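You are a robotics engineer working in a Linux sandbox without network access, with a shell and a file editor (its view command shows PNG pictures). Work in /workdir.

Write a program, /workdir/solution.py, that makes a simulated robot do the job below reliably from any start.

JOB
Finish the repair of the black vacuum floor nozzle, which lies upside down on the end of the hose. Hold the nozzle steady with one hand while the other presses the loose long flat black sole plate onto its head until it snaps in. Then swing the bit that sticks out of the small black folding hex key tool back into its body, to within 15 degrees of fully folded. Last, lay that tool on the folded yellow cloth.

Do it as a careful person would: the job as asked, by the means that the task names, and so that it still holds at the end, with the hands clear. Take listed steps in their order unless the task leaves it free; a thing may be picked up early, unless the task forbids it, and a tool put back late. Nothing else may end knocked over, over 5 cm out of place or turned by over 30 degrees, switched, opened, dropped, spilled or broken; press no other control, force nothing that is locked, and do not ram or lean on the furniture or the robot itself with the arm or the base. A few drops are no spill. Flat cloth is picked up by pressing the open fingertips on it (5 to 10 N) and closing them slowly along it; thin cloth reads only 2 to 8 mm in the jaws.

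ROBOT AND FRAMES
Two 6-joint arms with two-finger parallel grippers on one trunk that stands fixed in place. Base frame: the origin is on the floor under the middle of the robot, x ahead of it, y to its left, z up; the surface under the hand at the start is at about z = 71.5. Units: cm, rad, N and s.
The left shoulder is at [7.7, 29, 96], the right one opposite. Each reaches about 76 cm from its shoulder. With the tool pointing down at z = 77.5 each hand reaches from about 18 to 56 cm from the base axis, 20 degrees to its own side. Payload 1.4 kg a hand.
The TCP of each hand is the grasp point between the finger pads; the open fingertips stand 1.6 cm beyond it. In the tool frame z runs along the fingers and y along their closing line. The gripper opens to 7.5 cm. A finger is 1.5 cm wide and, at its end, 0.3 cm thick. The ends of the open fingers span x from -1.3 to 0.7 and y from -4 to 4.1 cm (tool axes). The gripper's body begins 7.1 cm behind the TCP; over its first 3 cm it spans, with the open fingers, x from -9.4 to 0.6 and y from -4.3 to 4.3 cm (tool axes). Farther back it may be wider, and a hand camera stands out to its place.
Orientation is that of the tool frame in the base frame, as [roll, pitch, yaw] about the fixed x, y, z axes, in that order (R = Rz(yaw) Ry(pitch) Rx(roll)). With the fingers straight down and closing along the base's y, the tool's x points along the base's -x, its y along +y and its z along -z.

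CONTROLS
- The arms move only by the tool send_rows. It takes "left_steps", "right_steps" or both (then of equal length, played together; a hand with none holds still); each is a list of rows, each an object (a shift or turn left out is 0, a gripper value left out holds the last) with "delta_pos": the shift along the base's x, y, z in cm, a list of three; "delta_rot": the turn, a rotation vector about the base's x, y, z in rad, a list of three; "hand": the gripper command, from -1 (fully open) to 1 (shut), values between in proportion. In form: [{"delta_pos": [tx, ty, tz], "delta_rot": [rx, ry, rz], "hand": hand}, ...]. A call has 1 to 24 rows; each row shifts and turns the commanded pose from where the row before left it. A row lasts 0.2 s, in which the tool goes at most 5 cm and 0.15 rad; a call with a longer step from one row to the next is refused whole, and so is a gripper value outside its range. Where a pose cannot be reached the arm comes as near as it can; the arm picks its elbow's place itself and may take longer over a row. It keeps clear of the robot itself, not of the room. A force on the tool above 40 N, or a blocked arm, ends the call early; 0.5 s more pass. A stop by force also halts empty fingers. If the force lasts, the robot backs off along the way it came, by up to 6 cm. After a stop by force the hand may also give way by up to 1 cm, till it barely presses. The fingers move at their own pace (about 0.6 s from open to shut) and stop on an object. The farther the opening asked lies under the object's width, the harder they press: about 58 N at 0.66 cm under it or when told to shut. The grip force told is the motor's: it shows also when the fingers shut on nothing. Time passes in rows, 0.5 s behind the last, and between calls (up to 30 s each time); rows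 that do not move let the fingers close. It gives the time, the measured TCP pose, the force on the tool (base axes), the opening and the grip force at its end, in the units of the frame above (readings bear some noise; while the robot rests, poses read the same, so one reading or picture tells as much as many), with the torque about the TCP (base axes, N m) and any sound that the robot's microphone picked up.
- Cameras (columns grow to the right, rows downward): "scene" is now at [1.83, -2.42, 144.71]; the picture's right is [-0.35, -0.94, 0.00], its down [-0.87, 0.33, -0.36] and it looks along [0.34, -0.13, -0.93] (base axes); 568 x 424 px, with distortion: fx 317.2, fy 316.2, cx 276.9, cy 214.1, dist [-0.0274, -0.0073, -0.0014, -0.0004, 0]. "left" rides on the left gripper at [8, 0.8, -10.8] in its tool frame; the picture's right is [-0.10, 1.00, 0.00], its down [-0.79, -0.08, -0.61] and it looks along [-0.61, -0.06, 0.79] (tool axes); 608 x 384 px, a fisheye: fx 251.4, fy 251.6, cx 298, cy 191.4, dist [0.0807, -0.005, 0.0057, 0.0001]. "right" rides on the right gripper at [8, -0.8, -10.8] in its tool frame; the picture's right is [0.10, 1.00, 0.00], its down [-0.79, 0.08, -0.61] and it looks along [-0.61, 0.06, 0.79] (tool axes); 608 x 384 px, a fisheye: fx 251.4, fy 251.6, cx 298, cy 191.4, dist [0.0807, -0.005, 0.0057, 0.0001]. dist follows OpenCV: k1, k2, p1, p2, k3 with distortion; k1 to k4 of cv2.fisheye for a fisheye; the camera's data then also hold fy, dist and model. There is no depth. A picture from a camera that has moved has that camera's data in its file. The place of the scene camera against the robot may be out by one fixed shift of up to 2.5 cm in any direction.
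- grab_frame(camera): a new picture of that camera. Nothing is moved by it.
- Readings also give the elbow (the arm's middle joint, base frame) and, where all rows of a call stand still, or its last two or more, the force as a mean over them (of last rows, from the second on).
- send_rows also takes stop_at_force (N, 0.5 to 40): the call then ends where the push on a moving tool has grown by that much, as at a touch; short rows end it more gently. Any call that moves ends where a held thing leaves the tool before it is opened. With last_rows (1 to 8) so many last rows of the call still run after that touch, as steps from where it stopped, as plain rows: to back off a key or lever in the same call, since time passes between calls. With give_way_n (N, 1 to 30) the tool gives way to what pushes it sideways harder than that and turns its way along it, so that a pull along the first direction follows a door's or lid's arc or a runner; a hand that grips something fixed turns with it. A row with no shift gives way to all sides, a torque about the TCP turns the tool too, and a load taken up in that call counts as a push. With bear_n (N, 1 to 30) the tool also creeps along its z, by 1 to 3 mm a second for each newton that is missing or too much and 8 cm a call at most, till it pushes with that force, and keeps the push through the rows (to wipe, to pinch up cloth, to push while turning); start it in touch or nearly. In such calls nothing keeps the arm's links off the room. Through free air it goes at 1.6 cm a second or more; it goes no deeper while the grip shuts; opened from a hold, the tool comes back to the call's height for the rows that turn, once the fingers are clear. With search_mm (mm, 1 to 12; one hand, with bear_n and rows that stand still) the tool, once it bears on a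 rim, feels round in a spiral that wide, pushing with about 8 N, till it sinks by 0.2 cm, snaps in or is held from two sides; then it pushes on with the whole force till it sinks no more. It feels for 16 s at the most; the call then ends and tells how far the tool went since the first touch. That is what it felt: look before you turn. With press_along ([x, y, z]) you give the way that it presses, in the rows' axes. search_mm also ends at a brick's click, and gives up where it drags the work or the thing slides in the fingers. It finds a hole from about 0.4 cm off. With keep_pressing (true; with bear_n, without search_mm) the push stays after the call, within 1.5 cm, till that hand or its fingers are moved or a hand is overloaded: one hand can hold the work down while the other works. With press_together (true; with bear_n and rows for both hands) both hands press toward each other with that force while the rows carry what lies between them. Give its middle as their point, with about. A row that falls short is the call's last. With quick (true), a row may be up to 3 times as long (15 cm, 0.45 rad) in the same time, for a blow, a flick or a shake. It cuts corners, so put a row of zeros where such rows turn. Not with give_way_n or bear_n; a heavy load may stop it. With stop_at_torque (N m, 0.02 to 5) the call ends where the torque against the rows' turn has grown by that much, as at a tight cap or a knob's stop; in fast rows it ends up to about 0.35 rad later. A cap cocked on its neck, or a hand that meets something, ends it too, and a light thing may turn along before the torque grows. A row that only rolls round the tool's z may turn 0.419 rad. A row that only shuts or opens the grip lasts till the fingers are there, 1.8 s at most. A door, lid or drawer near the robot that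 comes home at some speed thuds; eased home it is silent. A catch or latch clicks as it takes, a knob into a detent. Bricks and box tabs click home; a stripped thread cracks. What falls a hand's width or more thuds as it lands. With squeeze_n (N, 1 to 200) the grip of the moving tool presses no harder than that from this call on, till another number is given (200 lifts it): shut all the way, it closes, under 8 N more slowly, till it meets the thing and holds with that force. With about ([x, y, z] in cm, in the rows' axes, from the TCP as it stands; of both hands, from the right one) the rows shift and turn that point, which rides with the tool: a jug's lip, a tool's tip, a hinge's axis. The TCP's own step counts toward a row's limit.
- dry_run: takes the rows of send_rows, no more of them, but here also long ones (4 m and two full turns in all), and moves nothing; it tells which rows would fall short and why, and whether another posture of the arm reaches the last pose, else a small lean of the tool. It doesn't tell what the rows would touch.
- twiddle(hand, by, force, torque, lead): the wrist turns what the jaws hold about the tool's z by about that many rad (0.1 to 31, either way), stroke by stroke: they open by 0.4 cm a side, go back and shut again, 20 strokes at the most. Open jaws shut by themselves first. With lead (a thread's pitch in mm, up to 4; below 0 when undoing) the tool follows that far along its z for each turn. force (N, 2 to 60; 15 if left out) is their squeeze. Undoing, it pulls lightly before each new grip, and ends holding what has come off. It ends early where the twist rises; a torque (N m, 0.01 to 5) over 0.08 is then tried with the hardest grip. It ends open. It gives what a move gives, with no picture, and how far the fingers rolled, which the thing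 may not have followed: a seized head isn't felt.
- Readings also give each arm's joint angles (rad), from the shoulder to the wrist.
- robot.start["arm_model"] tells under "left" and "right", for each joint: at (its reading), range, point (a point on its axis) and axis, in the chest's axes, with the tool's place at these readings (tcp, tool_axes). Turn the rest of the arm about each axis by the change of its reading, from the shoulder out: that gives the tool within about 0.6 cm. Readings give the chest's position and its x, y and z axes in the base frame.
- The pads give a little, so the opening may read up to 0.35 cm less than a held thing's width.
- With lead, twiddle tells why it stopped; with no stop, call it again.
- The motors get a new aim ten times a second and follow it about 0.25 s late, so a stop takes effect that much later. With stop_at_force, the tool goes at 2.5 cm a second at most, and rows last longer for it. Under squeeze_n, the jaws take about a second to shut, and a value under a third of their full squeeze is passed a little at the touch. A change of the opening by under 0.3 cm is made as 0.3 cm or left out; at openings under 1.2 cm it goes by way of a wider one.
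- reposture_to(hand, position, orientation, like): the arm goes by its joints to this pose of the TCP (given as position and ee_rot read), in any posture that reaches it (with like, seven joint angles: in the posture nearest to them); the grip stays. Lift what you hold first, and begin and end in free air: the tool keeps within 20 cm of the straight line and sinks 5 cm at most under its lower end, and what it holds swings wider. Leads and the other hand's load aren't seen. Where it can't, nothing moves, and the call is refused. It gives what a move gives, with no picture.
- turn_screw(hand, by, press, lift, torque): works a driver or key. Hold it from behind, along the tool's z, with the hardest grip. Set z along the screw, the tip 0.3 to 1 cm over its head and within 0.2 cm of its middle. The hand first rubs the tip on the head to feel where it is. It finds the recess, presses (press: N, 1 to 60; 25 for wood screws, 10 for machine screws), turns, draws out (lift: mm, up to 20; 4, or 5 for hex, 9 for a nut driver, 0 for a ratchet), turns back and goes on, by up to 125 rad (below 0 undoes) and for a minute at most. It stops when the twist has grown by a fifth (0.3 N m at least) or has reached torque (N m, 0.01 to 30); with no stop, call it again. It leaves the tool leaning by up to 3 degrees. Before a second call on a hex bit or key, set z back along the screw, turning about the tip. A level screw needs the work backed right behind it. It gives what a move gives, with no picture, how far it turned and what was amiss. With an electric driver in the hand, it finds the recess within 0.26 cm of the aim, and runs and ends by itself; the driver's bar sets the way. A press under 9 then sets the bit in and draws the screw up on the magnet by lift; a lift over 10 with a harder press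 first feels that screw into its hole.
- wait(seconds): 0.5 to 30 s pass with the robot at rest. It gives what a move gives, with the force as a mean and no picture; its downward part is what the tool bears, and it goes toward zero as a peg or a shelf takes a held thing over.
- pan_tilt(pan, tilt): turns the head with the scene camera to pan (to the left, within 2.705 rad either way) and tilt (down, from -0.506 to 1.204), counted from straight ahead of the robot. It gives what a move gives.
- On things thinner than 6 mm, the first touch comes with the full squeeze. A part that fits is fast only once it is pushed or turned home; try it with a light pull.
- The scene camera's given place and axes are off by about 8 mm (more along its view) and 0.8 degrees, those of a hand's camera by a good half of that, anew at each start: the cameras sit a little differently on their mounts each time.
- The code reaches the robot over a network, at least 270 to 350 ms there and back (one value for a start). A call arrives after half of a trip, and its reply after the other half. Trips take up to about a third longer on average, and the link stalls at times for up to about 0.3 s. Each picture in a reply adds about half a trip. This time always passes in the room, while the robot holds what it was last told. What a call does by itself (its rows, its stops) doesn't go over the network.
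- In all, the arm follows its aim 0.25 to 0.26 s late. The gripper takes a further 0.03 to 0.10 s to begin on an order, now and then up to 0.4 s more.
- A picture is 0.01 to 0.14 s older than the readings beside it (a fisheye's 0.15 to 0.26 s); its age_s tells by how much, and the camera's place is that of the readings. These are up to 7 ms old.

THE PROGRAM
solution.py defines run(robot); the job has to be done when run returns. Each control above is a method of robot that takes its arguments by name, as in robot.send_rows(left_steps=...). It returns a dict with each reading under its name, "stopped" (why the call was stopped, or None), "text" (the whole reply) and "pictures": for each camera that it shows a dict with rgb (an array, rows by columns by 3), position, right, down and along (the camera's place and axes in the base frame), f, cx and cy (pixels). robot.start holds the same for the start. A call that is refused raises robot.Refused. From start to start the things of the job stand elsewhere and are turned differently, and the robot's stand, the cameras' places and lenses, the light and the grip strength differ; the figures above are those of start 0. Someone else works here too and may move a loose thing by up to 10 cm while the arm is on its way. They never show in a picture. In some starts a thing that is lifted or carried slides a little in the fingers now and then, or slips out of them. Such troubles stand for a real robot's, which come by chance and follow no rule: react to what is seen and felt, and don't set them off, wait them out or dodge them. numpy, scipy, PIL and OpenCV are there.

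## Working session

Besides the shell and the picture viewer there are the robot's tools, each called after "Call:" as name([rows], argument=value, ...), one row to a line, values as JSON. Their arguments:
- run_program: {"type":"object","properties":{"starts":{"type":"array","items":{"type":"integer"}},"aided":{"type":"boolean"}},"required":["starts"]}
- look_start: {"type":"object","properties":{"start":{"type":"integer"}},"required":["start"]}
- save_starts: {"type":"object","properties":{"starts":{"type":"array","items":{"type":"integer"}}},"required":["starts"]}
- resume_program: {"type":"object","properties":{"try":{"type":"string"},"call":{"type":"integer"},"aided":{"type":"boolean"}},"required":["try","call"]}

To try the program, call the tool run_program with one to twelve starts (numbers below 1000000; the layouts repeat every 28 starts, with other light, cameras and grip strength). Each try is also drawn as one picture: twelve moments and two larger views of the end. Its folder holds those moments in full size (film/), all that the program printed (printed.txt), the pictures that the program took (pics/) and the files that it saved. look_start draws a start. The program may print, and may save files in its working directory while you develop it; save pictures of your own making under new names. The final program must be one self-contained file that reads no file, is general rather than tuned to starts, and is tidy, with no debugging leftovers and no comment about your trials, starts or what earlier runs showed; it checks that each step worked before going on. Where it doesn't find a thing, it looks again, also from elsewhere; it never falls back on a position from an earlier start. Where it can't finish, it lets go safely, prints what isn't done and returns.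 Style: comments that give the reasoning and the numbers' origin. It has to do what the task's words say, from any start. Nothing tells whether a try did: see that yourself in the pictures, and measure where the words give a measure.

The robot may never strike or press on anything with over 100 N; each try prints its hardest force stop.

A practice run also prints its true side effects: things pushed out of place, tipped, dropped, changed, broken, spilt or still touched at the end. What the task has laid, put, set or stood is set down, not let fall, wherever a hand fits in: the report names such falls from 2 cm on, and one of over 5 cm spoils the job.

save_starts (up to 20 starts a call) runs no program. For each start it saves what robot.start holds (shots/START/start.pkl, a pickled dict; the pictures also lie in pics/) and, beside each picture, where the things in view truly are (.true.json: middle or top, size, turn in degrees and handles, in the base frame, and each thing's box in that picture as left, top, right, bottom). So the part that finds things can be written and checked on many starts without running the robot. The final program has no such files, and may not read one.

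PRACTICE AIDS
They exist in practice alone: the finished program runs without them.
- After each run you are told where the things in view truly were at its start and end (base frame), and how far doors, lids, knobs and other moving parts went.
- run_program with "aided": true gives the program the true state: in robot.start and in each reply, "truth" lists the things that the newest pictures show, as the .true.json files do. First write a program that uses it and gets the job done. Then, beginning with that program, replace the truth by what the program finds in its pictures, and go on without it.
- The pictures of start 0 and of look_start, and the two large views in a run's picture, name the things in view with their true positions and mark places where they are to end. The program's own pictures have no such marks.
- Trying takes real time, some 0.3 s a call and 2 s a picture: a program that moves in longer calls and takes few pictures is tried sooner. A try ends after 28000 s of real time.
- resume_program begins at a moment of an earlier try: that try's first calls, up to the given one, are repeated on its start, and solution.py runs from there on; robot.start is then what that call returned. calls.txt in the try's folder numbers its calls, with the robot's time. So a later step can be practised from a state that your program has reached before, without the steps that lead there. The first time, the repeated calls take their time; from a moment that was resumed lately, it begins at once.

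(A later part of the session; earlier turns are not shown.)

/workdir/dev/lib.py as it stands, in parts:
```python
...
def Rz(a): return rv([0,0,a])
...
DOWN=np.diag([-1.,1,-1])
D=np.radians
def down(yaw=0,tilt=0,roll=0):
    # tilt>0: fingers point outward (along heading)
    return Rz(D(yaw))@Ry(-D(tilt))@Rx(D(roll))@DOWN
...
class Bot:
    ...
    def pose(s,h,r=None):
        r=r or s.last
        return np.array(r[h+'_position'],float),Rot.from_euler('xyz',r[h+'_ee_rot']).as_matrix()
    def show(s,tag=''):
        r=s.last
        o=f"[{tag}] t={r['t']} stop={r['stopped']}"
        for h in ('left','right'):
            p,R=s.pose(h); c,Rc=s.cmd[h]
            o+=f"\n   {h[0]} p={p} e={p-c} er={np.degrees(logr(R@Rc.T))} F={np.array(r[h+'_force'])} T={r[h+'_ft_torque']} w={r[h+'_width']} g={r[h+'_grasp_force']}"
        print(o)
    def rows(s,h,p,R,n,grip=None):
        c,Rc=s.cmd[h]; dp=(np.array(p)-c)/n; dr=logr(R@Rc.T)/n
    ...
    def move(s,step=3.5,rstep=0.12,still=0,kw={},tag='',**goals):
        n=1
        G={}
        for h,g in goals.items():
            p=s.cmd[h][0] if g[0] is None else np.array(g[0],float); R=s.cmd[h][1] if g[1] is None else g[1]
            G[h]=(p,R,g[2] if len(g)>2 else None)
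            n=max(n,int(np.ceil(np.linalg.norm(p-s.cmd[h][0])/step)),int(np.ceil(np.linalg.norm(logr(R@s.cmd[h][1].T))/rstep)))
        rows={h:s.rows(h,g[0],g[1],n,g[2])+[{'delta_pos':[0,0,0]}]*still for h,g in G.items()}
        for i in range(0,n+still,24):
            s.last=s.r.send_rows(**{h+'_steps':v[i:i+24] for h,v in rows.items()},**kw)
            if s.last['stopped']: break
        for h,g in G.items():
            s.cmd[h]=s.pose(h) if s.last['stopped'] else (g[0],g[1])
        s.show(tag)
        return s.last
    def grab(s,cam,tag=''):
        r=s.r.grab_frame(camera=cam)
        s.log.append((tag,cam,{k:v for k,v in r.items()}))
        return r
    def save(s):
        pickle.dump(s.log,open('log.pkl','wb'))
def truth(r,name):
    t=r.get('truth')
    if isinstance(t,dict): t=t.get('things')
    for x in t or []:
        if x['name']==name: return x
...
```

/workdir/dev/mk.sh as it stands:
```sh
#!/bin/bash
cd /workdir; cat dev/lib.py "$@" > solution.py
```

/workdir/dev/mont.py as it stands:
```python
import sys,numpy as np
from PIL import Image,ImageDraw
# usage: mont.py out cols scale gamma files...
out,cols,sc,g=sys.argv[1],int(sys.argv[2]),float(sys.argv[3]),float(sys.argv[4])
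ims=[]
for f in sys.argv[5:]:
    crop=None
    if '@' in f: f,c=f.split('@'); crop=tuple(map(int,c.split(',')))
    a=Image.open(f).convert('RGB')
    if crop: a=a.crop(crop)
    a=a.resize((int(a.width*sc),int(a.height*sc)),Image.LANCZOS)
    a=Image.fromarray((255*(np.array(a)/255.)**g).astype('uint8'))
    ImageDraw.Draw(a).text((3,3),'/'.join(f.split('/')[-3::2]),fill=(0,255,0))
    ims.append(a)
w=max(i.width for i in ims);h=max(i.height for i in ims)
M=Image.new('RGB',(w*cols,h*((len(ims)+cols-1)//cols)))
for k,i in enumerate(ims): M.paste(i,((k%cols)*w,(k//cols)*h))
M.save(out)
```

View /workdir/view/a.png

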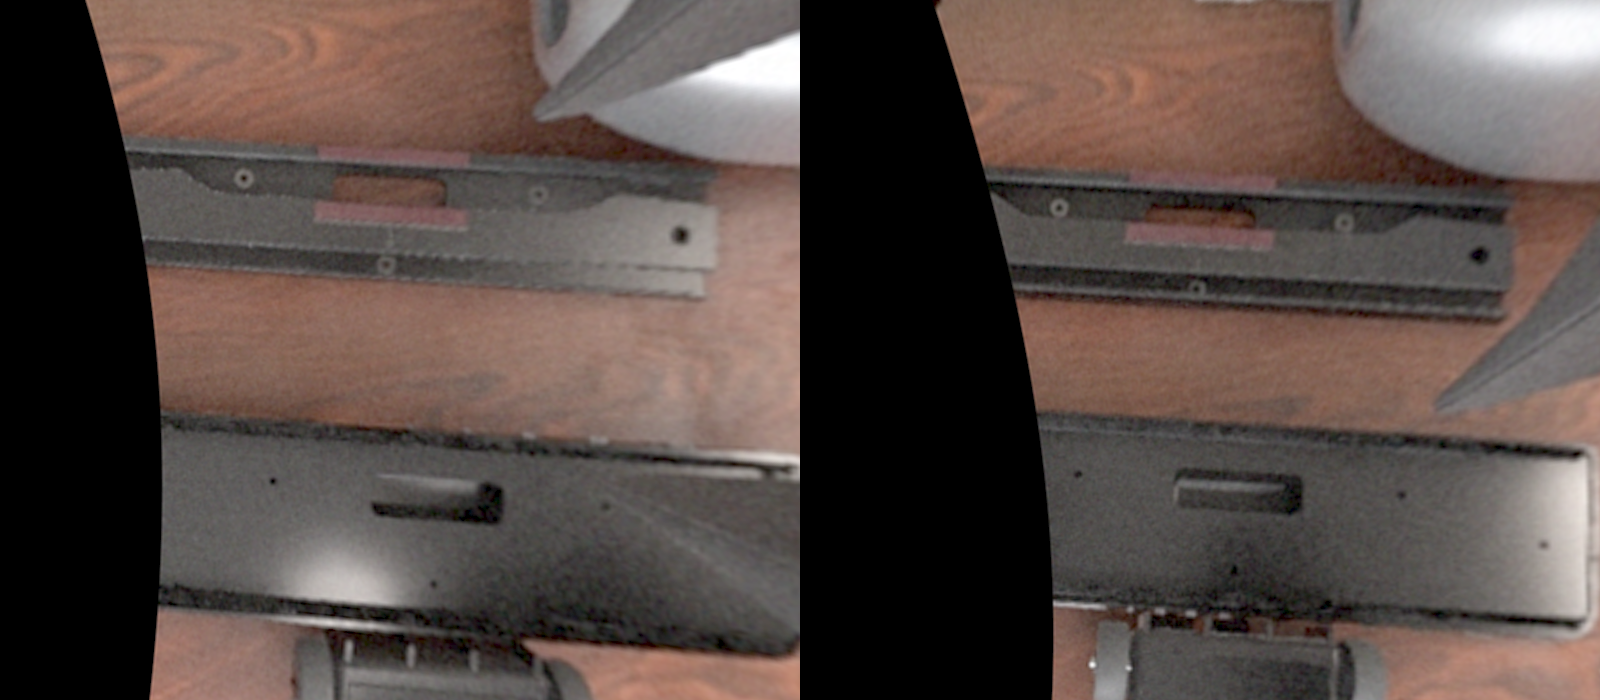

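```bash
cd /workdir
cat > dev/e2.py <<'E'
def run(robot):
    b=Bot(robot)
    b.move(left=([38,14,92],down(0,0)),right=([38,-10,90],down(90,40)),still=2,tag='a')
    b.grab('right');b.grab('left')
    b.move(left=([38,14,92],down(0,0),1),still=5,tag='b')
    b.grab('right');b.grab('left')
    b.move(left=([38,14,92],down(90,0),1),still=1,tag='b')
    b.grab('right')
    b.move(left=([38,14,92],down(0,0),0),still=5,tag='b')
    b.grab('left')
    # small steps
    for d in [(0.2,0,0)]*4+[(-0.2,0,0)]*4+[(0,0.2,0)]*4+[(0,-0.2,0)]*4+[(0,0,-0.2)]*4+[(0,0,0.2)]*4:
        r=robot.send_rows(left_steps=[{'delta_pos':list(d)}])
        print(d,r['t'],r['left_position'],r['left_ee_rot'],r['left_force'])
    r=robot.dry_run(right_steps=[{'delta_pos':[30,0,-10]}])
    print({k:v for k,v in r.items() if k!='truth'})
    r=robot.send_rows(left_steps=[{'delta_pos':[3,0,0]}]*12)
    print(r['text'],r['stopped'])
    r=robot.send_rows(left_steps=[{'delta_pos':[-3,0,0]}]*2)
    print(r['text'],r['stopped'])
    b.save()
E
dev/mk.sh dev/e2.py
```

```text
(no output)
```

Call:
run_program(starts=[0])

```text
start 0: the program ran to its end; ended at 47 s after 37 calls; force stops 0; side effects: none; picture: runs/004_start0/film.png
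truly, at the start (base frame, cm): vacuum floor nozzle middle [35.5, -1.5, 73.5], turned 150.0 degrees; nozzle head middle [38.4, 7.6, 72.8], turned to 0.0 degrees (shut -14.0, open 14.0); fold-out cross-head bit middle [53.7, -2.4, 72.5], turned to 178.0 degrees (shut 0.0, open 180.0); folding hex key tool middle [55.8, -7.2, 72.6], turned 26.0 degrees; folded cleaning cloth middle [50.0, -24.0, 72.5], turned -90.0 degrees; vacuum hose handle middle [33.4, -19.9, 73.4], turned 150.0 degrees; near nozzle wheel middle [32.9, 2.7, 74.4], turned to 0.0 degrees (shut 0.0, open 360.0); nozzle sole plate middle [39.0, 20.1, 72.0], turned -90.0 degrees; far nozzle wheel middle [41.7, 1.0, 74.4], turned to 0.0 degrees (shut 0.0, open 360.0); hand vacuum switch middle [58.9, 25.0, 86.4], turned to -11.0 degrees (shut -11.0, open 11.0); hand vacuum dust cup middle [50.4, 25.8, 76.8], turned -95.0 degrees; dust cup release button middle [58.8, 22.4, 82.6], slid to -0.0 (shut 0.0, open 0.3); fan speed knob middle [53.0, 39.4, 97.5], turned to 0.0 degrees (shut 0.0, open 100.0); clear-handled screwdriver middle [46.8, 31.1, 72.0], turned -99.0 degrees; steel parts dish middle [65.0, -32.5, 72.3], turned -86.0 degrees; fan front grille middle [54.5, 45.2, 87.0], turned -91.0 degrees
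truly, at the end (base frame, cm): vacuum floor nozzle middle [35.5, -1.5, 73.5], turned 150.0 degrees; nozzle head middle [38.4, 7.6, 72.8], turned to 0.0 degrees (shut -14.0, open 14.0); fold-out cross-head bit middle [53.7, -2.4, 72.5], turned to 178.0 degrees (shut 0.0, open 180.0); folding hex key tool middle [55.8, -7.2, 72.6], turned 26.0 degrees; folded cleaning cloth middle [50.0, -24.0, 72.5], turned -90.0 degrees; far nozzle wheel middle [41.7, 1.0, 74.4], turned to 0.0 degrees (shut 0.0, open 360.0); vacuum hose handle middle [33.4, -19.9, 73.4], turned 150.0 degrees; nozzle sole plate middle [39.0, 20.1, 72.0], turned -90.0 degrees; near nozzle wheel middle [32.9, 2.7, 74.4], turned to 0.0 degrees (shut 0.0, open 360.0); hand vacuum dust cup middle [50.4, 25.8, 76.8], turned -95.0 degrees; plastic chip middle [26.7, -15.1, 71.6], turned -120.0 degrees; four millimetre hex key middle [55.9, -9.5, 72.7], turned to 0.0 degrees (shut 0.0, open 180.0); five millimetre hex key middle [56.4, -9.2, 72.7], turned to 0.0 degrees (shut 0.0, open 180.0); three millimetre hex key middle [55.7, -4.9, 72.6], turned to 0.0 degrees (shut 0.0, open 180.0); six millimetre hex key middle [57.2, -8.8, 72.7], turned to 0.0 degrees (shut 0.0, open 180.0); clear-handled screwdriver middle [46.8, 31.1, 72.0], turned -99.0 degrees
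truly, parts that move: nozzle head turns from -14 (shut) to 14 (open) degrees: 0 at the start, 0 to 0 on the way, 0 at the end; fold-out cross-head bit turns from 0 (shut) to 180 (open) degrees: 178 at the start, 178 to 178 on the way, 178 at the end; near nozzle wheel turns from 0 (shut) to 360 (open) degrees: 0 at the start, 0 to 0 on the way, 0 at the end; far nozzle wheel turns from 0 (shut) to 360 (open) degrees: 0 at the start, 0 to 0 on the way, 0 at the end; hand vacuum switch turns from -11 (shut) to 11 (open) degrees: -11 at the start, -11 to -11 on the way, -11 at the end; dust cup release button slides from 0 (shut) to 3 (open) mm: -0 at the start, -0 to -0 on the way, -0 at the end; fan speed knob turns from 0 (shut) to 100 (open) degrees: 0 at the start, 0 to 0 on the way, 0 at the end; four millimetre hex key turns from 0 (shut) to 180 (open) degrees: 0 at the start, 0 to 0 on the way, 0 at the end
[6.3, -2.3, 1.5]
(0, 0, -0.2) 39.1 [38.06, 14.16, 91.29] [3.141, 0.006, -3.14] [2.4, 0.9, 0.9]
(0, 0, 0.2) 40.2 [38.03, 14.17, 91.31] [3.14, 0.004, -3.14] [2.4, -0.6, 0.5]
(0, 0, 0.2) 41.2 [37.97, 14.21, 91.31] [3.14, 0.0, -3.14] [-3.0, 0.2, -1.5]
(0, 0, 0.2) 42.3 [37.88, 14.27, 91.38] [3.138, -0.003, -3.14] [-1.2, 0.1, -2.4]
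(0, 0, 0.2) 43.3 [37.93, 14.24, 91.66] [3.138, -0.003, -3.138] [-6.6, 3.4, -3.0]
{'stopped': None, 'text': "right hand would fall short: row 1 (row 1: the arm can't take that pose from this posture; short by 9.9 cm and 0.0 rad; no clear posture reaches the last pose from here)", 'right hand would fall short': "row 1 (row 1: the arm can't take that pose from this posture; short by 9.9 cm and 0.0 rad; no clear posture reaches the last pose from here)", 'pictures': {}}
t: 45.4
left_position: [48.46, 13.56, 91.86]
left_ee_rot: [-3.128, 0.053, -3.138]
left_force: [-12.2, 3.2, -4.3]
left_ft_torque: [-0.16, -0.41, 0.04]
left_width: 3.79
left_grasp_force: 0.1
left_joint angles: [0.339, 0.956, 0.0, 0.66, 1.47, 1.574, 0.342]
left_elbow: [28.18, 22.19, 111.2]
left hand out of reach, approached as far as the arm can: row 4 (row 4: joint 4 at its end (1 is at the shoulder); short by 2.7 cm and 0.0 rad)
right_position: [38.1, -10.06, 90.19]
right_ee_rot: [-3.129, 0.693, -1.566]
right_force: [-0.9, 0.5, 0.9]
right_ft_torque: [-0.05, -0.01, -0.01]
right_width: 7.5
right_grasp_force: 0.0
right_joint angles: [0.377, 0.248, 0.0, 1.918, 0.668, 0.939, -1.093]
right_elbow: [13.9, -26.89, 121.61]
left joints allow a turn about the tool's z of: [2.443, -1.745]
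chest position: [-0.0, -0.01, 96.0]
chest axes: [[1.0, 0.0, 0.0], [0.0, 1.0, 0.0], [0.0, 0.0, 1.0]]
head pan, tilt: [-0.36, 1.201] None
t: 46.6
left_position: [41.69, 14.33, 92.13]
left_ee_rot: [3.142, 0.009, -3.142]
left_force: [8.8, -1.9, 2.2]
left_ft_torque: [0.05, 0.05, -0.03]
left_width: 3.79
left_grasp_force: 0.1
left_joint angles: [0.374, 0.635, 0.0, 1.218, 1.281, 1.574, 0.375]
left_elbow: [22.4, 23.61, 117.28]
right_position: [38.09, -10.05, 90.19]
right_ee_rot: [-3.129, 0.693, -1.566]
right_force: [-0.2, -0.1, -0.5]
right_ft_torque: [-0.06, -0.03, -0.03]
right_width: 7.5
right_grasp_force: 0.1
right_joint angles: [0.379, 0.248, 0.0, 1.918, 0.668, 0.939, -1.093]
right_elbow: [13.9, -26.89, 121.61]
left joints allow a turn about the tool's z of: [2.443, -1.745]
chest position: [-0.0, -0.01, 96.0]
chest axes: [[1.0, 0.0, 0.0], [0.0, 1.0, 0.0], [0.0, 0.0, 1.0]]
head pan, tilt: [-0.36, 1.201] None
```

```bash
cd /workdir; R=runs/004_start0; grep '^(' $R/printed.txt; ls $R/pics/*.png | tr '\n' ' '; python3 dev/mont.py view/a.png 3 1 0.65 $(ls $R/pics/*.png | grep -v 000_)
```

```text
(0.2, 0, 0) 19.2 [38.22, 14.17, 92.21] [-3.14, 0.009, -3.131] [-7.8, 2.8, -2.5]
(0.2, 0, 0) 20.2 [38.32, 14.12, 92.1] [-3.142, 0.009, -3.133] [-2.9, 2.0, -0.9]
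(0.2, 0, 0) 21.3 [38.6, 14.13, 92.05] [-3.14, 0.009, -3.133] [-8.4, 3.2, -2.8]
(0.2, 0, 0) 22.3 [38.73, 14.1, 92.03] [-3.14, 0.008, -3.135] [-3.9, 2.6, -0.7]
(-0.2, 0, 0) 23.4 [38.69, 14.02, 92.03] [-3.14, 0.01, -3.136] [1.6, -0.6, 0.9]
(-0.2, 0, 0) 24.4 [38.66, 14.0, 92.03] [-3.14, 0.01, -3.138] [1.6, -1.0, 0.2]
(-0.2, 0, 0) 25.5 [38.37, 14.05, 91.83] [3.14, 0.0, -3.138] [3.8, -0.7, -0.3]
(-0.2, 0, 0) 26.5 [38.17, 14.1, 91.64] [3.137, -0.005, -3.14] [3.5, -0.9, 1.5]
(0, 0.2, 0) 27.6 [37.98, 14.22, 91.65] [3.136, -0.007, -3.138] [4.6, -2.7, 0.9]
(0, 0.2, 0) 28.6 [38.02, 14.37, 91.64] [3.135, -0.009, -3.136] [4.8, -1.7, 0.8]
(0, 0.2, 0) 29.7 [37.93, 14.48, 91.61] [3.135, -0.009, -3.138] [4.6, -1.9, -0.1]
(0, 0.2, 0) 30.7 [38.02, 14.74, 91.66] [3.136, -0.007, -3.138] [4.8, -2.4, -0.1]
(0, -0.2, 0) 31.8 [37.99, 14.66, 91.66] [3.136, -0.007, -3.14] [1.8, -1.4, 0.5]
(0, -0.2, 0) 32.8 [37.93, 14.58, 91.67] [3.136, -0.007, 3.141] [-0.3, -0.2, -2.0]
(0, -0.2, 0) 33.9 [38.04, 14.45, 91.78] [3.138, -0.003, -3.14] [-1.7, 2.1, -1.5]
(0, -0.2, 0) 34.9 [38.01, 14.21, 91.85] [3.138, -0.002, -3.14] [-2.3, 1.5, -1.9]
(0, 0, -0.2) 36.0 [38.04, 14.21, 91.84] [3.14, 0.0, -3.14] [-0.8, 0.5, -0.8]
(0, 0, -0.2) 37.0 [38.11, 14.17, 91.72] [3.14, 0.004, -3.14] [2.4, 0.0, 1.0]
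(0, 0, -0.2) 38.1 [37.98, 14.2, 91.44] [3.14, 0.002, -3.14] [6.3, -2.3, 1.5]
(0, 0, -0.2) 39.1 [38.06, 14.16, 91.29] [3.141, 0.006, -3.14] [2.4, 0.9, 0.9]
(0, 0, 0.2) 40.2 [38.03, 14.17, 91.31] [3.14, 0.004, -3.14] [2.4, -0.6, 0.5]
(0, 0, 0.2) 41.2 [37.97, 14.21, 91.31] [3.14, 0.0, -3.14] [-3.0, 0.2, -1.5]
(0, 0, 0.2) 42.3 [37.88, 14.27, 91.38] [3.138, -0.003, -3.14] [-1.2, 0.1, -2.4]
(0, 0, 0.2) 43.3 [37.93, 14.24, 91.66] [3.138, -0.003, -3.138] [-6.6, 3.4, -3.0]
runs/004_start0/pics/000_left.png runs/004_start0/pics/000_right.png runs/004_start0/pics/000_scene.png runs/004_start0/pics/002_right.png runs/004_start0/pics/003_left.png runs/004_start0/pics/006_right.png runs/004_start0/pics/007_left.png runs/004_start0/pics/009_right.png runs/004_start0/pics/012_left.png 
```

View /workdir/view/a.png

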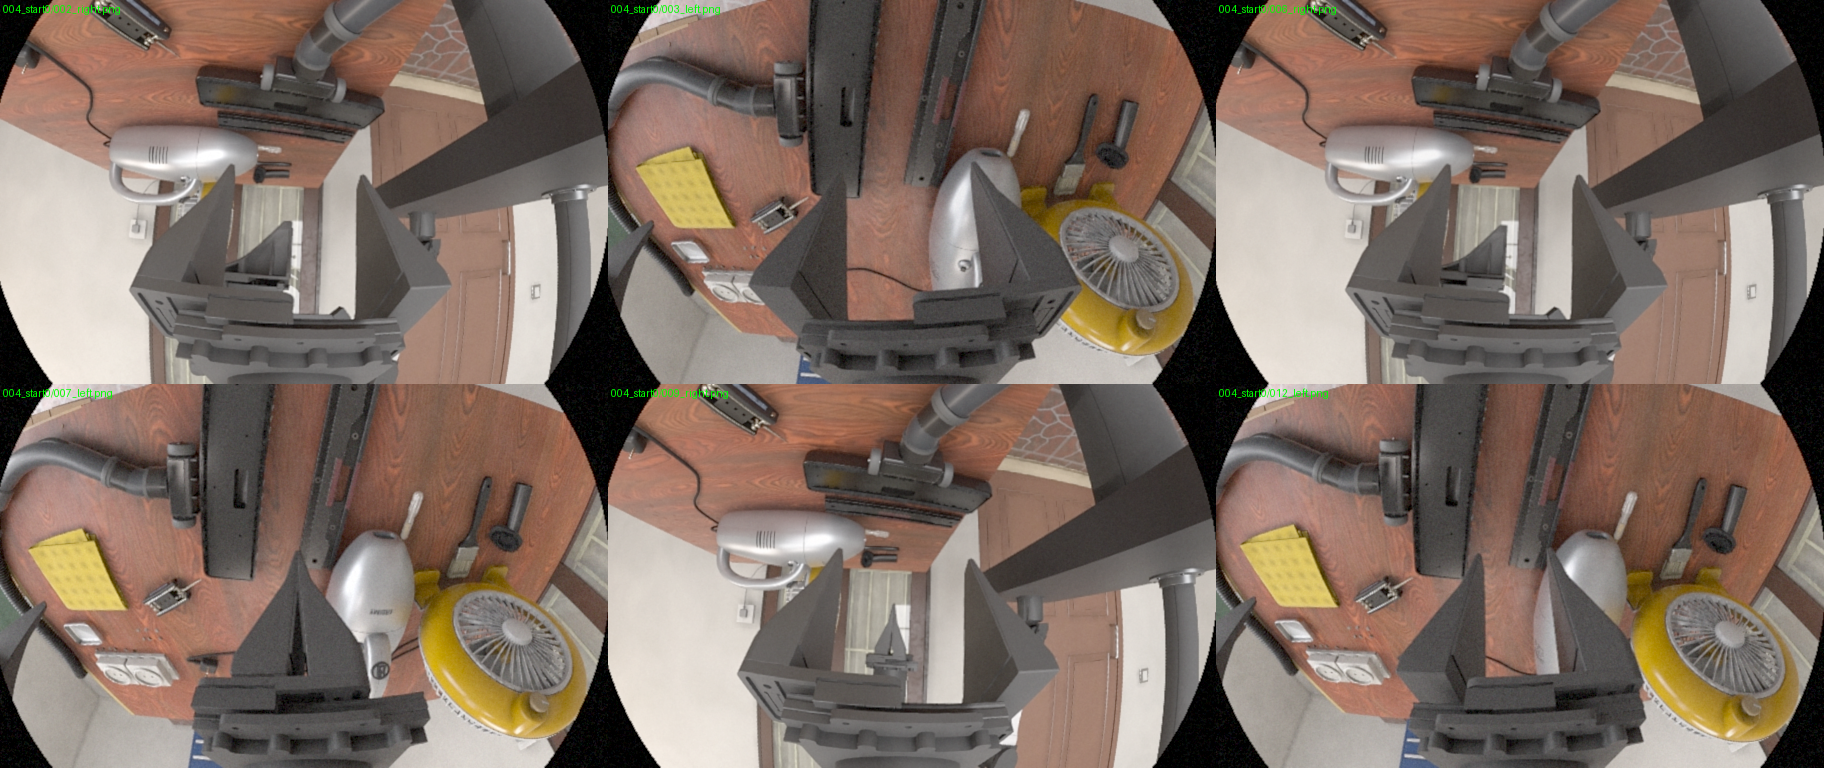

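```bash
cd /workdir; P=runs/004_start0/pics; python3 dev/mont.py view/a.png 3 5 0.65 $P/006_right.png@210,210,330,320 $P/009_right.png@230,200,350,310  $P/007_left.png@240,150,360,260; cd dev; python3 - <<'E'
from lib import *
L=pickle.load(open('../runs/004_start0/log.pkl','rb'))
for t,cam,r in L: print(cam,[k for k in r], list(r['pictures']), r['text'][:300])
E
```

```text
right ['stopped', 'text', 'taken', 'pictures'] ['right'] taken
left ['stopped', 'text', 'taken', 'pictures'] ['left'] taken
right ['stopped', 'text', 'taken', 'pictures'] ['right'] taken
left ['stopped', 'text', 'taken', 'pictures'] ['left'] taken
right ['stopped', 'text', 'taken', 'pictures'] ['right'] taken
left ['stopped', 'text', 'taken', 'pictures'] ['left'] taken
```

View /workdir/view/a.png

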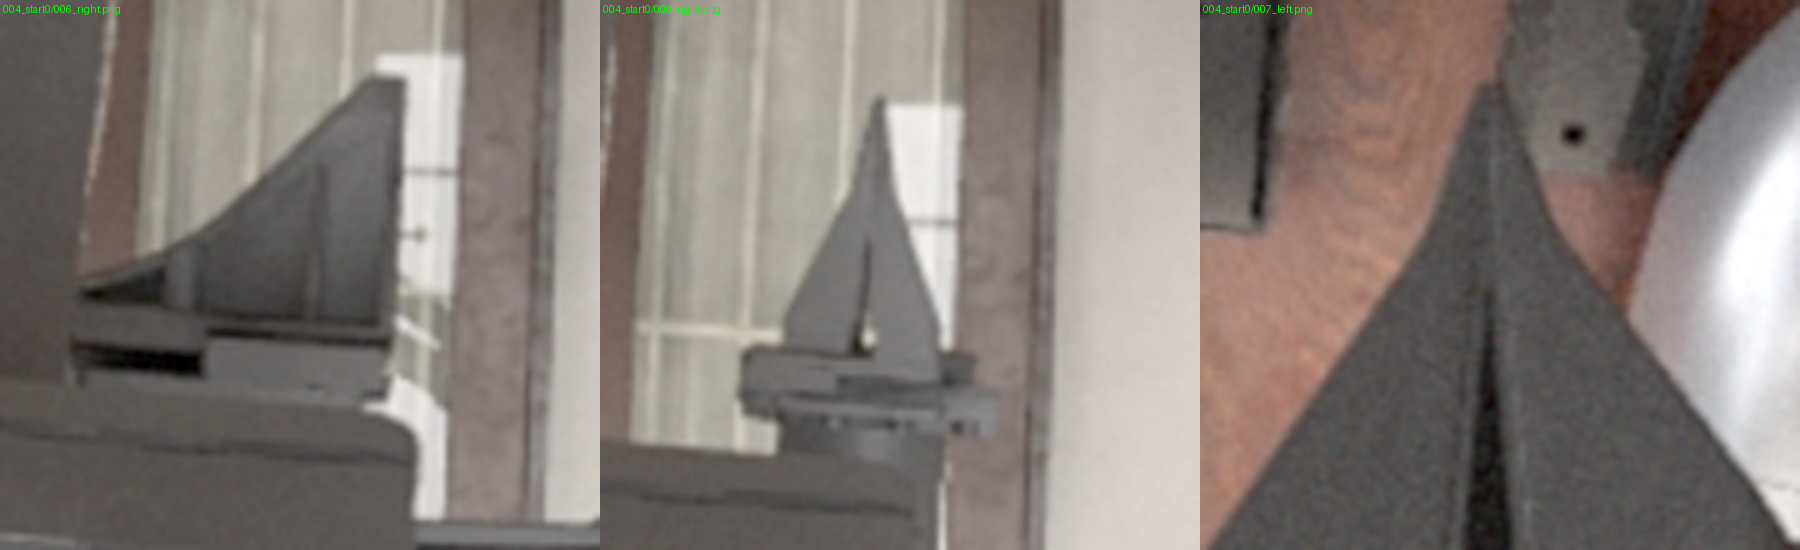

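```bash
cd /workdir
python3 - <<'E'
s=open('/workdir/dev/lib.py').read()
s=s.replace("        print(o)\n","""        for l in r['text'].split('\\n'):
            k=l.split(':')[0]
            if not any(k.endswith(x) for x in ('t','position','ee_rot','force','torque','width','angles','elbow','axes','z of')): o+='\\n   !! '+l
        if 'sound' in r['text']: o+='\\n   SOUND'
        print(o)
""")
s=s.replace("        s.log.append((tag,cam,{k:v for k,v in r.items()}))\n","        s.log.append((tag,cam,{**s.last,**r}))\n")
s+='''
def tr(b,cam,tag=''):
    r=b.grab(cam,tag)
    o={}
    for n in ('nozzle sole plate','nozzle head','vacuum floor nozzle','folding hex key tool','fold-out cross-head bit'):
        x=truth(r,n)
        if x: o[n]=x; print('    T',n,{k:v for k,v in x.items() if k not in('name','box','moves','shut_open')})
    return o
'''
open('/workdir/dev/lib.py','w').write(s)
E
cat > dev/e3.py <<'E'
def run(robot):
    b=Bot(robot)
    P=np.array([39,20.1,72.0]); H=np.array([38.4,7.6,72.8]); yaw=-11
    R=down(yaw,25)
    b.move(left=(P+[-5,0,12],R),right=([35,-10,90],down(70,30)),still=1,tag='a')
    tr(b,'left');b.grab('right')
    b.move(left=(P+[0,0,4],R),right=([35.5,-4.5,82],down(70,30)),still=1,tag='a')
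    b.grab('left');b.grab('right')
    b.move(left=(P+[0,0,-1],R),step=0.5,kw=dict(stop_at_force=6),tag='down')
    b.grab('left')
    p,_=b.pose('left')
    b.move(left=(b.cmd['left'][0]+[0,0,0.2],None,1),still=6,tag='close',kw=dict(squeeze_n=30))
    tr(b,'left')
    b.move(left=(b.cmd['left'][0]+[0,0,6],None),still=1,tag='lift')
    T=tr(b,'left')
    for i in range(2):
        d=H+[0,0,4]-T['nozzle sole plate']['centre']
        b.move(left=(b.cmd['left'][0]+d,None),still=1,tag='over')
        T=tr(b,'left')
    b.grab('right'); b.grab('scene')
    b.save()
E
dev/mk.sh dev/e3.py
```

```text
(no output)
```

Call:
run_program(starts=[0], aided=true)

```text
start 0: the program ran to its end; ended at 20 s after 18 calls; force stops 0; side effects: sole plate is still touched; picture: runs/005_start0/film.png
truly, at the start (base frame, cm): vacuum floor nozzle middle [35.5, -1.5, 73.5], turned 150.0 degrees; nozzle head middle [38.4, 7.6, 72.8], turned to 0.0 degrees (shut -14.0, open 14.0); fold-out cross-head bit middle [53.7, -2.4, 72.5], turned to 178.0 degrees (shut 0.0, open 180.0); folding hex key tool middle [55.8, -7.2, 72.6], turned 26.0 degrees; folded cleaning cloth middle [50.0, -24.0, 72.5], turned -90.0 degrees; vacuum hose handle middle [33.4, -19.9, 73.4], turned 150.0 degrees; near nozzle wheel middle [32.9, 2.7, 74.4], turned to 0.0 degrees (shut 0.0, open 360.0); nozzle sole plate middle [39.0, 20.1, 72.0], turned -90.0 degrees; far nozzle wheel middle [41.7, 1.0, 74.4], turned to 0.0 degrees (shut 0.0, open 360.0); hand vacuum switch middle [58.9, 25.0, 86.4], turned to -11.0 degrees (shut -11.0, open 11.0); hand vacuum dust cup middle [50.4, 25.8, 76.8], turned -95.0 degrees; dust cup release button middle [58.8, 22.4, 82.6], slid to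 -0.0 (shut 0.0, open 0.3); fan speed knob middle [53.0, 39.4, 97.5], turned to 0.0 degrees (shut 0.0, open 100.0); clear-handled screwdriver middle [46.8, 31.1, 72.0], turned -99.0 degrees; steel parts dish middle [65.0, -32.5, 72.3], turned -86.0 degrees; fan front grille middle [54.5, 45.2, 87.0], turned -91.0 degrees
truly, at the end (base frame, cm): vacuum floor nozzle middle [34.6, -6.5, 73.5], turned 146.0 degrees; nozzle head middle [38.0, 2.4, 72.8], turned to 0.1 degrees (shut -14.0, open 14.0); fold-out cross-head bit middle [53.7, -2.4, 72.5], turned to 178.0 degrees (shut 0.0, open 180.0); folding hex key tool middle [55.8, -7.2, 72.6], turned 26.0 degrees; folded cleaning cloth middle [50.0, -24.0, 72.5], turned -90.0 degrees; nozzle sole plate middle [39.0, 7.4, 77.1], turned -87.0 degrees; near nozzle wheel middle [32.2, -2.1, 74.4], turned to 0.0 degrees (shut 0.0, open 360.0); far nozzle wheel middle [40.9, -4.4, 74.4], turned to 0.0 degrees (shut 0.0, open 360.0); plastic chip middle [26.7, -15.1, 71.6], turned -120.0 degrees; three millimetre hex key middle [55.7, -4.9, 72.6], turned to 0.0 degrees (shut 0.0, open 180.0); vacuum hose handle middle [31.3, -24.7, 73.5], turned 147.0 degrees; hand vacuum dust cup middle [50.4, 25.9, 76.8], turned -96.0 degrees; five millimetre hex key middle [56.4, -9.2, 72.7], turned to 0.0 degrees (shut 0.0, open 180.0); six millimetre hex key middle [57.2, -8.8, 72.7], turned to 0.0 degrees (shut 0.0, open 180.0); clear-handled screwdriver middle [46.8, 31.1, 72.0], turned -99.0 degrees; dust cup release button middle [58.8, 22.5, 82.6], slid to -0.0 (shut 0.0, open 0.3)
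truly, parts that move: nozzle head turns from -14 (shut) to 14 (open) degrees: 0 at the start, 0 to 0.2 on the way, 0.1 at the end; fold-out cross-head bit turns from 0 (shut) to 180 (open) degrees: 178 at the start, 178 to 178 on the way, 178 at the end; near nozzle wheel turns from 0 (shut) to 360 (open) degrees: 0 at the start, 0 to 0 on the way, 0 at the end; far nozzle wheel turns from 0 (shut) to 360 (open) degrees: 0 at the start, 0 to 0 on the way, 0 at the end; hand vacuum switch turns from -11 (shut) to 11 (open) degrees: -11 at the start, -11 to -11 on the way, -11 at the end; dust cup release button slides from 0 (shut) to 3 (open) mm: -0 at the start, -0 to -0 on the way, -0 at the end; fan speed knob turns from 0 (shut) to 100 (open) degrees: 0 at the start, 0 to 0 on the way, 0 at the end; five millimetre hex key turns from 0 (shut) to 180 (open) degrees: 0 at the start, 0 to 0 on the way, 0 at the end
0.1
    T nozzle sole plate {'centre': [38.2, 20.6, 77.2], 'size': [10.4, 26.8, 1.0], 'yaw': -89.0, 'tilt': 20, 'foot_top_z': [72.3, 82.2]}
    T nozzle head {'centre': [38.4, 7.6, 72.8], 'axis': [0.98, -0.19, 0.0], 'pivot': [37.5, 3.0, 73.5], 'now': 0.0}
    T vacuum floor nozzle {'centre': [35.5, -1.5, 73.5], 'size': [8.4, 4.5, 12.8], 'yaw': 150.0, 'tilt': 90, 'foot_top_z': [71.3, 75.8]}
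    T folding hex key tool {'centre': [55.8, -7.2, 72.6], 'size': [4.1, 8.2, 2.2], 'yaw': 26.0, 'tilt': 1, 'foot_top_z': [71.4, 73.8]}
    T fold-out cross-head bit {'centre': [53.7, -2.4, 72.5], 'axis': [0.9, 0.44, 0.0], 'pivot': [54.5, -4.1, 72.6], 'now': 178.0}
[over] t=16.9 stop=None
   l p=[39.26  7.9  79.35] e=[ 0.14  0.74 -0.11] er=[ 0.84 -0.57  0.72] F=[-2.   4.   0.8] T=[0.01, -0.1, 0.07] w=5.52 g=27.8
   r p=[35.54 -4.91 82.07] e=[ 0.04 -0.41  0.07] er=[0.21 0.01 0.15] F=[-0.3 -0.4 -0.8] T=[0.01, 0.0, -0.02] w=7.5 g=0.0
    T nozzle sole plate {'centre': [39.9, 9.1, 77.6], 'size': [10.4, 26.8, 1.0], 'yaw': -87.0, 'tilt': 16, 'foot_top_z': [73.3, 81.9]}
    T nozzle head {'centre': [38.8, 3.7, 72.8], 'axis': [0.97, -0.23, 0.0], 'pivot': [37.7, -0.8, 73.5], 'now': 0.0}
    T vacuum floor nozzle {'centre': [35.5, -5.2, 73.5], 'size': [8.4, 4.5, 12.8], 'yaw': 147.0, 'tilt': 90, 'foot_top_z': [71.3, 75.8]}
    T folding hex key tool {'centre': [55.8, -7.2, 72.6], 'size': [4.1, 8.2, 2.2], 'yaw': 26.0, 'tilt': 1, 'foot_top_z': [71.4, 73.8]}
    T fold-out cross-head bit {'centre': [53.7, -2.4, 72.5], 'axis': [0.9, 0.44, 0.0], 'pivot': [54.5, -4.1, 72.6], 'now': 178.0}
[over] t=18.6 stop=None
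   l p=[38.24  6.16 78.87] e=[0.62 0.5  0.21] er=[ 0.57 -1.45  0.8 ] F=[0.4 1.9 0.8] T=[0.03, 0.01, 0.08] w=5.5 g=27.1
   r p=[35.53 -4.9  82.07] e=[ 0.03 -0.4   0.07] er=[0.21 0.01 0.15] F=[-0.3  0.8  0.8] T=[0.02, 0.0, 0.01] w=7.5 g=0.0
    T nozzle sole plate {'centre': [39.0, 7.4, 77.1], 'size': [10.4, 26.8, 1.0], 'yaw': -87.0, 'tilt': 13, 'foot_top_z': [73.5, 80.7]}
    T nozzle head {'centre': [38.0, 2.4, 72.8], 'axis': [0.97, -0.25, 0.0], 'pivot': [36.9, -2.1, 73.5], 'now': 0.2}
    T vacuum floor nozzle {'centre': [34.6, -6.5, 73.5], 'size': [8.4, 4.5, 12.8], 'yaw': 146.0, 'tilt': 90, 'foot_top_z': [71.2, 75.8]}
    T folding hex key tool {'centre': [55.8, -7.2, 72.6], 'size': [4.1, 8.2, 2.2], 'yaw': 26.0, 'tilt': 1, 'foot_top_z': [71.4, 73.8]}
    T fold-out cross-head bit {'centre': [53.7, -2.4, 72.5], 'axis': [0.9, 0.44, 0.0], 'pivot': [54.5, -4.1, 72.6], 'now': 178.0}
```

```bash
cd /workdir; R=runs/005_start0; grep -v -e 'T nozzle head' -e 'T vac' -e 'T fold' -e '^   r ' $R/printed.txt | head -30; python3 dev/mont.py view/a.png 3 1 0.65 $(ls $R/pics/*.png | grep -v 000_ | tail -9)
```

```text
[a] t=3.1 stop=None
   l p=[34.39 20.   84.49] e=[ 0.39 -0.1   0.49] er=[-0.07 -0.49  0.2 ] F=[-0.9 -0.5  1.5] T=[0.03, 0.02, 0.06] w=7.5 g=0.1
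    T nozzle sole plate {'centre': [39.0, 20.1, 72.0], 'size': [10.4, 26.8, 1.0], 'yaw': -90.0, 'tilt': 0, 'foot_top_z': [71.5, 72.5]}
[a] t=5.8 stop=None
   l p=[38.73 20.29 76.31] e=[-0.27  0.19  0.31] er=[0.1  0.06 0.23] F=[-2.3  0.6  2.3] T=[-0.01, -0.02, 0.06] w=7.5 g=0.1
[down] t=9.2 stop=stopped in row 8 (left hand): the force on the tool changed by as much as was asked; the commanded pose now lies on the row's line, as far along as the tool got
   l p=[38.92 20.16 73.66] e=[0. 0. 0.] er=[0. 0. 0.] F=[-0.6  0.1  1.2] T=[0.06, 0.08, 0.03] w=7.5 g=0.0
   !! stopped in row 8 (left hand): the force on the tool changed by as much as was asked; the commanded pose now lies on the row's line, as far along as the tool got
[close] t=12.6 stop=None
   l p=[38.89 20.1  73.68] e=[-0.03 -0.06 -0.18] er=[-0.16  0.03 -0.08] F=[1.5 0.6 0.4] T=[0.02, 0.02, 0.01] w=5.52 g=28.3
    T nozzle sole plate {'centre': [39.1, 20.7, 72.0], 'size': [10.4, 26.8, 1.0], 'yaw': -89.0, 'tilt': 0, 'foot_top_z': [71.5, 72.5]}
[lift] t=14.5 stop=None
   l p=[38.1  20.14 78.97] e=[-0.82 -0.02 -0.89] er=[-0.6   1.34 -0.55] F=[ 0.4  0.  -4.3] T=[-0.04, -0.02, -0.05] w=5.52 g=27.5
    T nozzle sole plate {'centre': [38.2, 20.6, 77.2], 'size': [10.4, 26.8, 1.0], 'yaw': -89.0, 'tilt': 20, 'foot_top_z': [72.3, 82.2]}
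[over] t=16.9 stop=None
   l p=[39.26  7.9  79.35] e=[ 0.14  0.74 -0.11] er=[ 0.84 -0.57  0.72] F=[-2.   4.   0.8] T=[0.01, -0.1, 0.07] w=5.52 g=27.8
    T nozzle sole plate {'centre': [39.9, 9.1, 77.6], 'size': [10.4, 26.8, 1.0], 'yaw': -87.0, 'tilt': 16, 'foot_top_z': [73.3, 81.9]}
[over] t=18.6 stop=None
   l p=[38.24  6.16 78.87] e=[0.62 0.5  0.21] er=[ 0.57 -1.45  0.8 ] F=[0.4 1.9 0.8] T=[0.03, 0.01, 0.08] w=5.5 g=27.1
    T nozzle sole plate {'centre': [39.0, 7.4, 77.1], 'size': [10.4, 26.8, 1.0], 'yaw': -87.0, 'tilt': 13, 'foot_top_z': [73.5, 80.7]}
```

View /workdir/view/a.png

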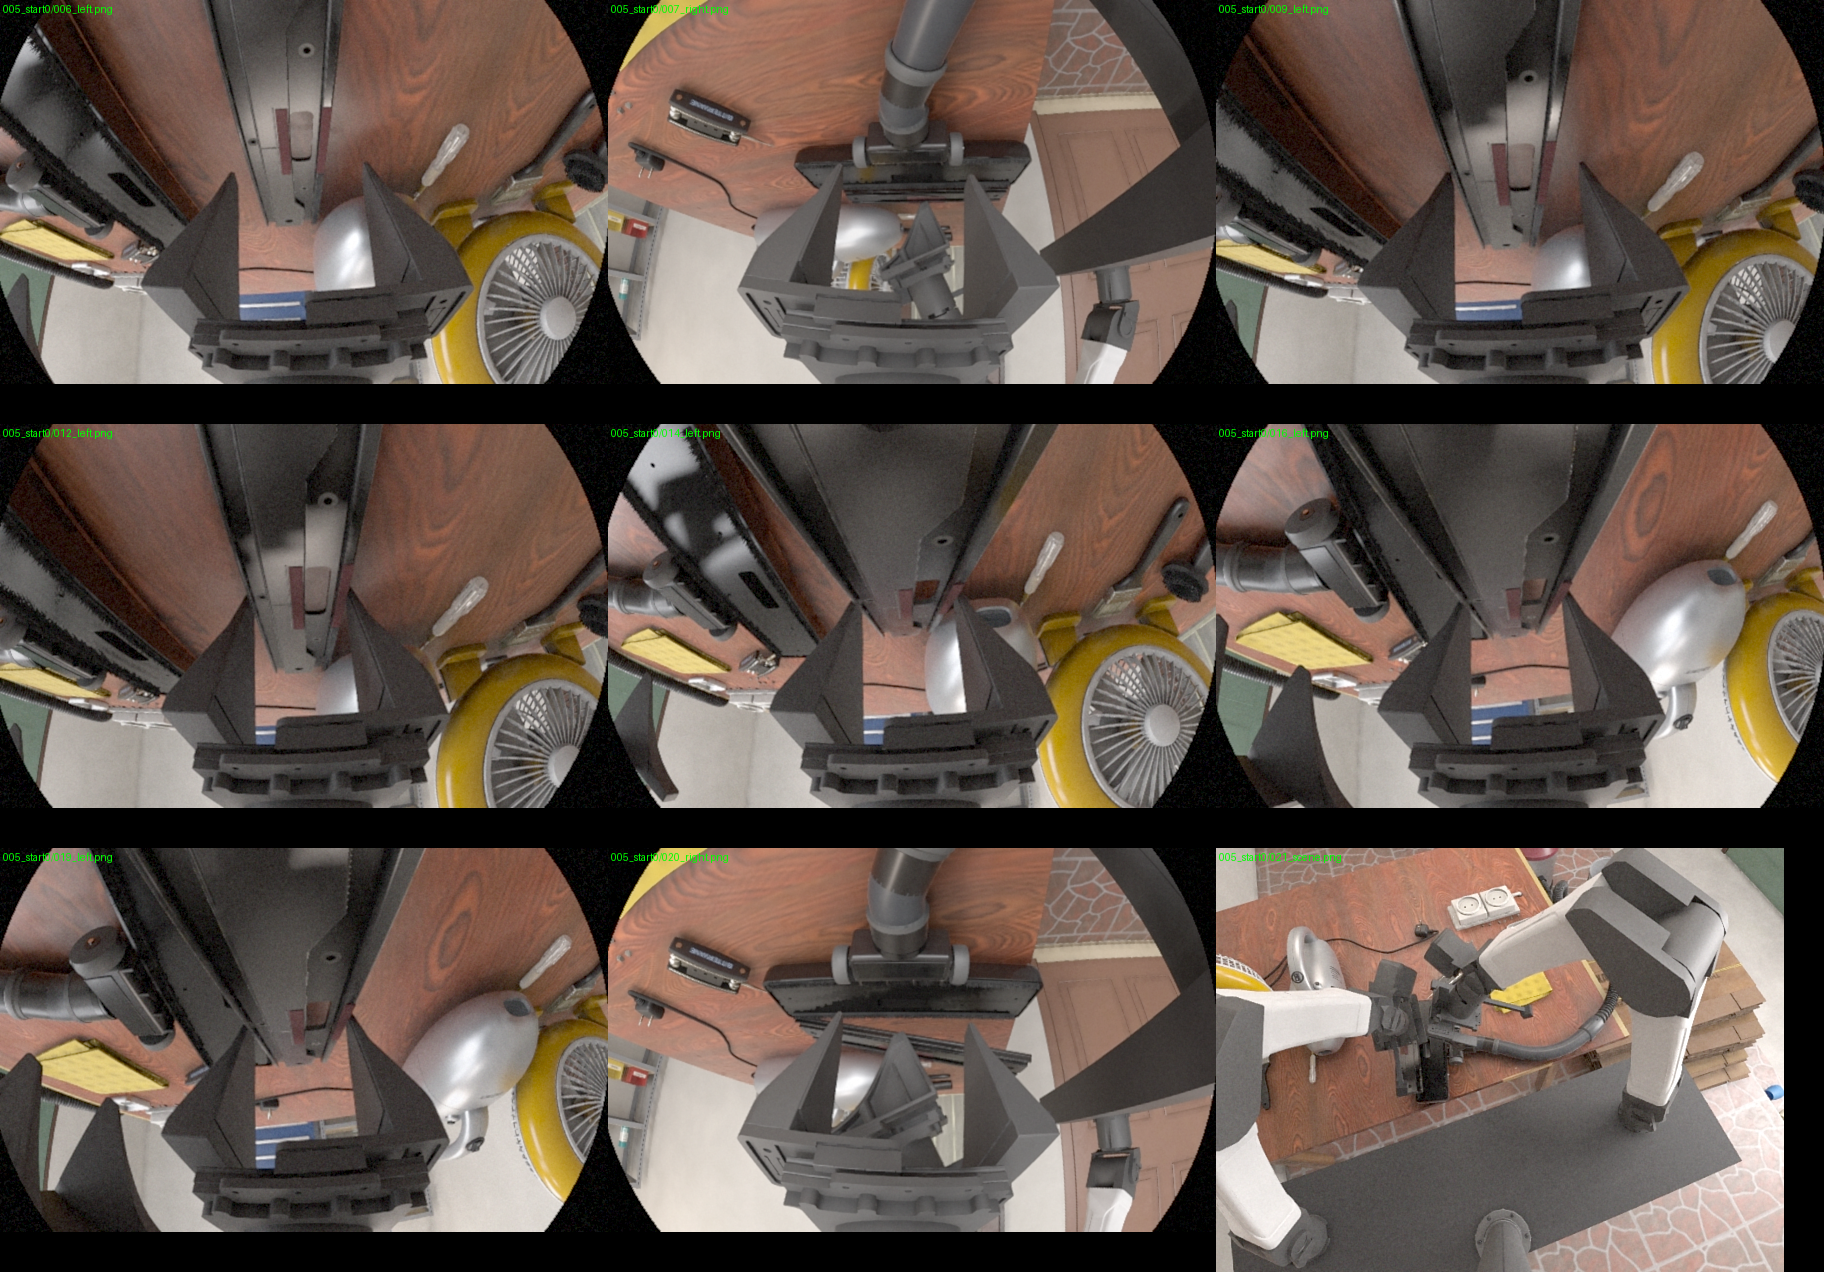

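```bash
cd /workdir
python3 - <<'E'
s=open('/workdir/dev/lib.py').read()
s=s.replace("def tr(b,cam,tag=''):","def tr(b,cam,tag='',names=('nozzle sole plate','nozzle head')):").replace("for n in ('nozzle sole plate','nozzle head','vacuum floor nozzle','folding hex key tool','fold-out cross-head bit'):","for n in names:")
s=s.replace("        for h in ('left','right'):\n            p,R=s.pose(h)","        for h in hands:\n            p,R=s.pose(h)").replace("def show(s,tag=''):","def show(s,tag='',hands=('left','right')):").replace("s.show(tag)\n","s.show(tag,list(G))\n").replace("stop={r['stopped']}","stop={(r['stopped'] or '')[:70]}").replace("if not any(k.endswith(x)","if not l.startswith('stopped') and not any(k.endswith(x)")
open('/workdir/dev/lib.py','w').write(s)
E
cat > dev/e3.py <<'E'
def run(robot):
    b=Bot(robot)
    P=np.array([39,20.1,72.0]); H=np.array([38.4,7.6,72.8]); yaw=-11
    u=Rz(D(yaw))[:,0]; v=Rz(D(yaw))[:,1]
    R=down(yaw,25); N=np.array([37.5,3,73.6])-6*v
    b.move(left=(P+[-5,0,12],R),right=(N+[0,-3,10],down(75,30)),still=1,tag='a')
    b.move(left=(P+[0,-0.6,4],R),right=(N+[0,0,4],None),still=1,tag='a')
    b.move(right=(N+[0,0,0.3],None),step=1,still=1,tag='a')
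    b.grab('right')
    b.move(right=(None,None,1),still=6,tag='close',kw=dict(squeeze_n=30))
    tr(b,'right')
    b.move(left=(P+[0,-0.6,-1],R),step=0.5,kw=dict(stop_at_force=10),tag='down')
    b.move(left=(b.cmd['left'][0]+[0,0,0.1],None,1),still=6,tag='close',kw=dict(squeeze_n=50))
    tr(b,'left')
    b.move(left=(b.cmd['left'][0]-2.5*v+[0,0,1],None),step=1,still=1,tag='lift')
    T=tr(b,'left')
    b.move(left=(b.cmd['left'][0]+[0,0,4],None),step=1,still=1,tag='lift')
    T=tr(b,'left')
    for i in range(3):
        d=np.array(T['nozzle head']['centre'])+[0,0,3]-T['nozzle sole plate']['centre']
        b.move(left=(b.cmd['left'][0]+d,None),step=2,still=1,tag='over')
        T=tr(b,'left')
    b.grab('right')
    b.save()
E
dev/mk.sh dev/e3.py
```

```text
(no output)
```

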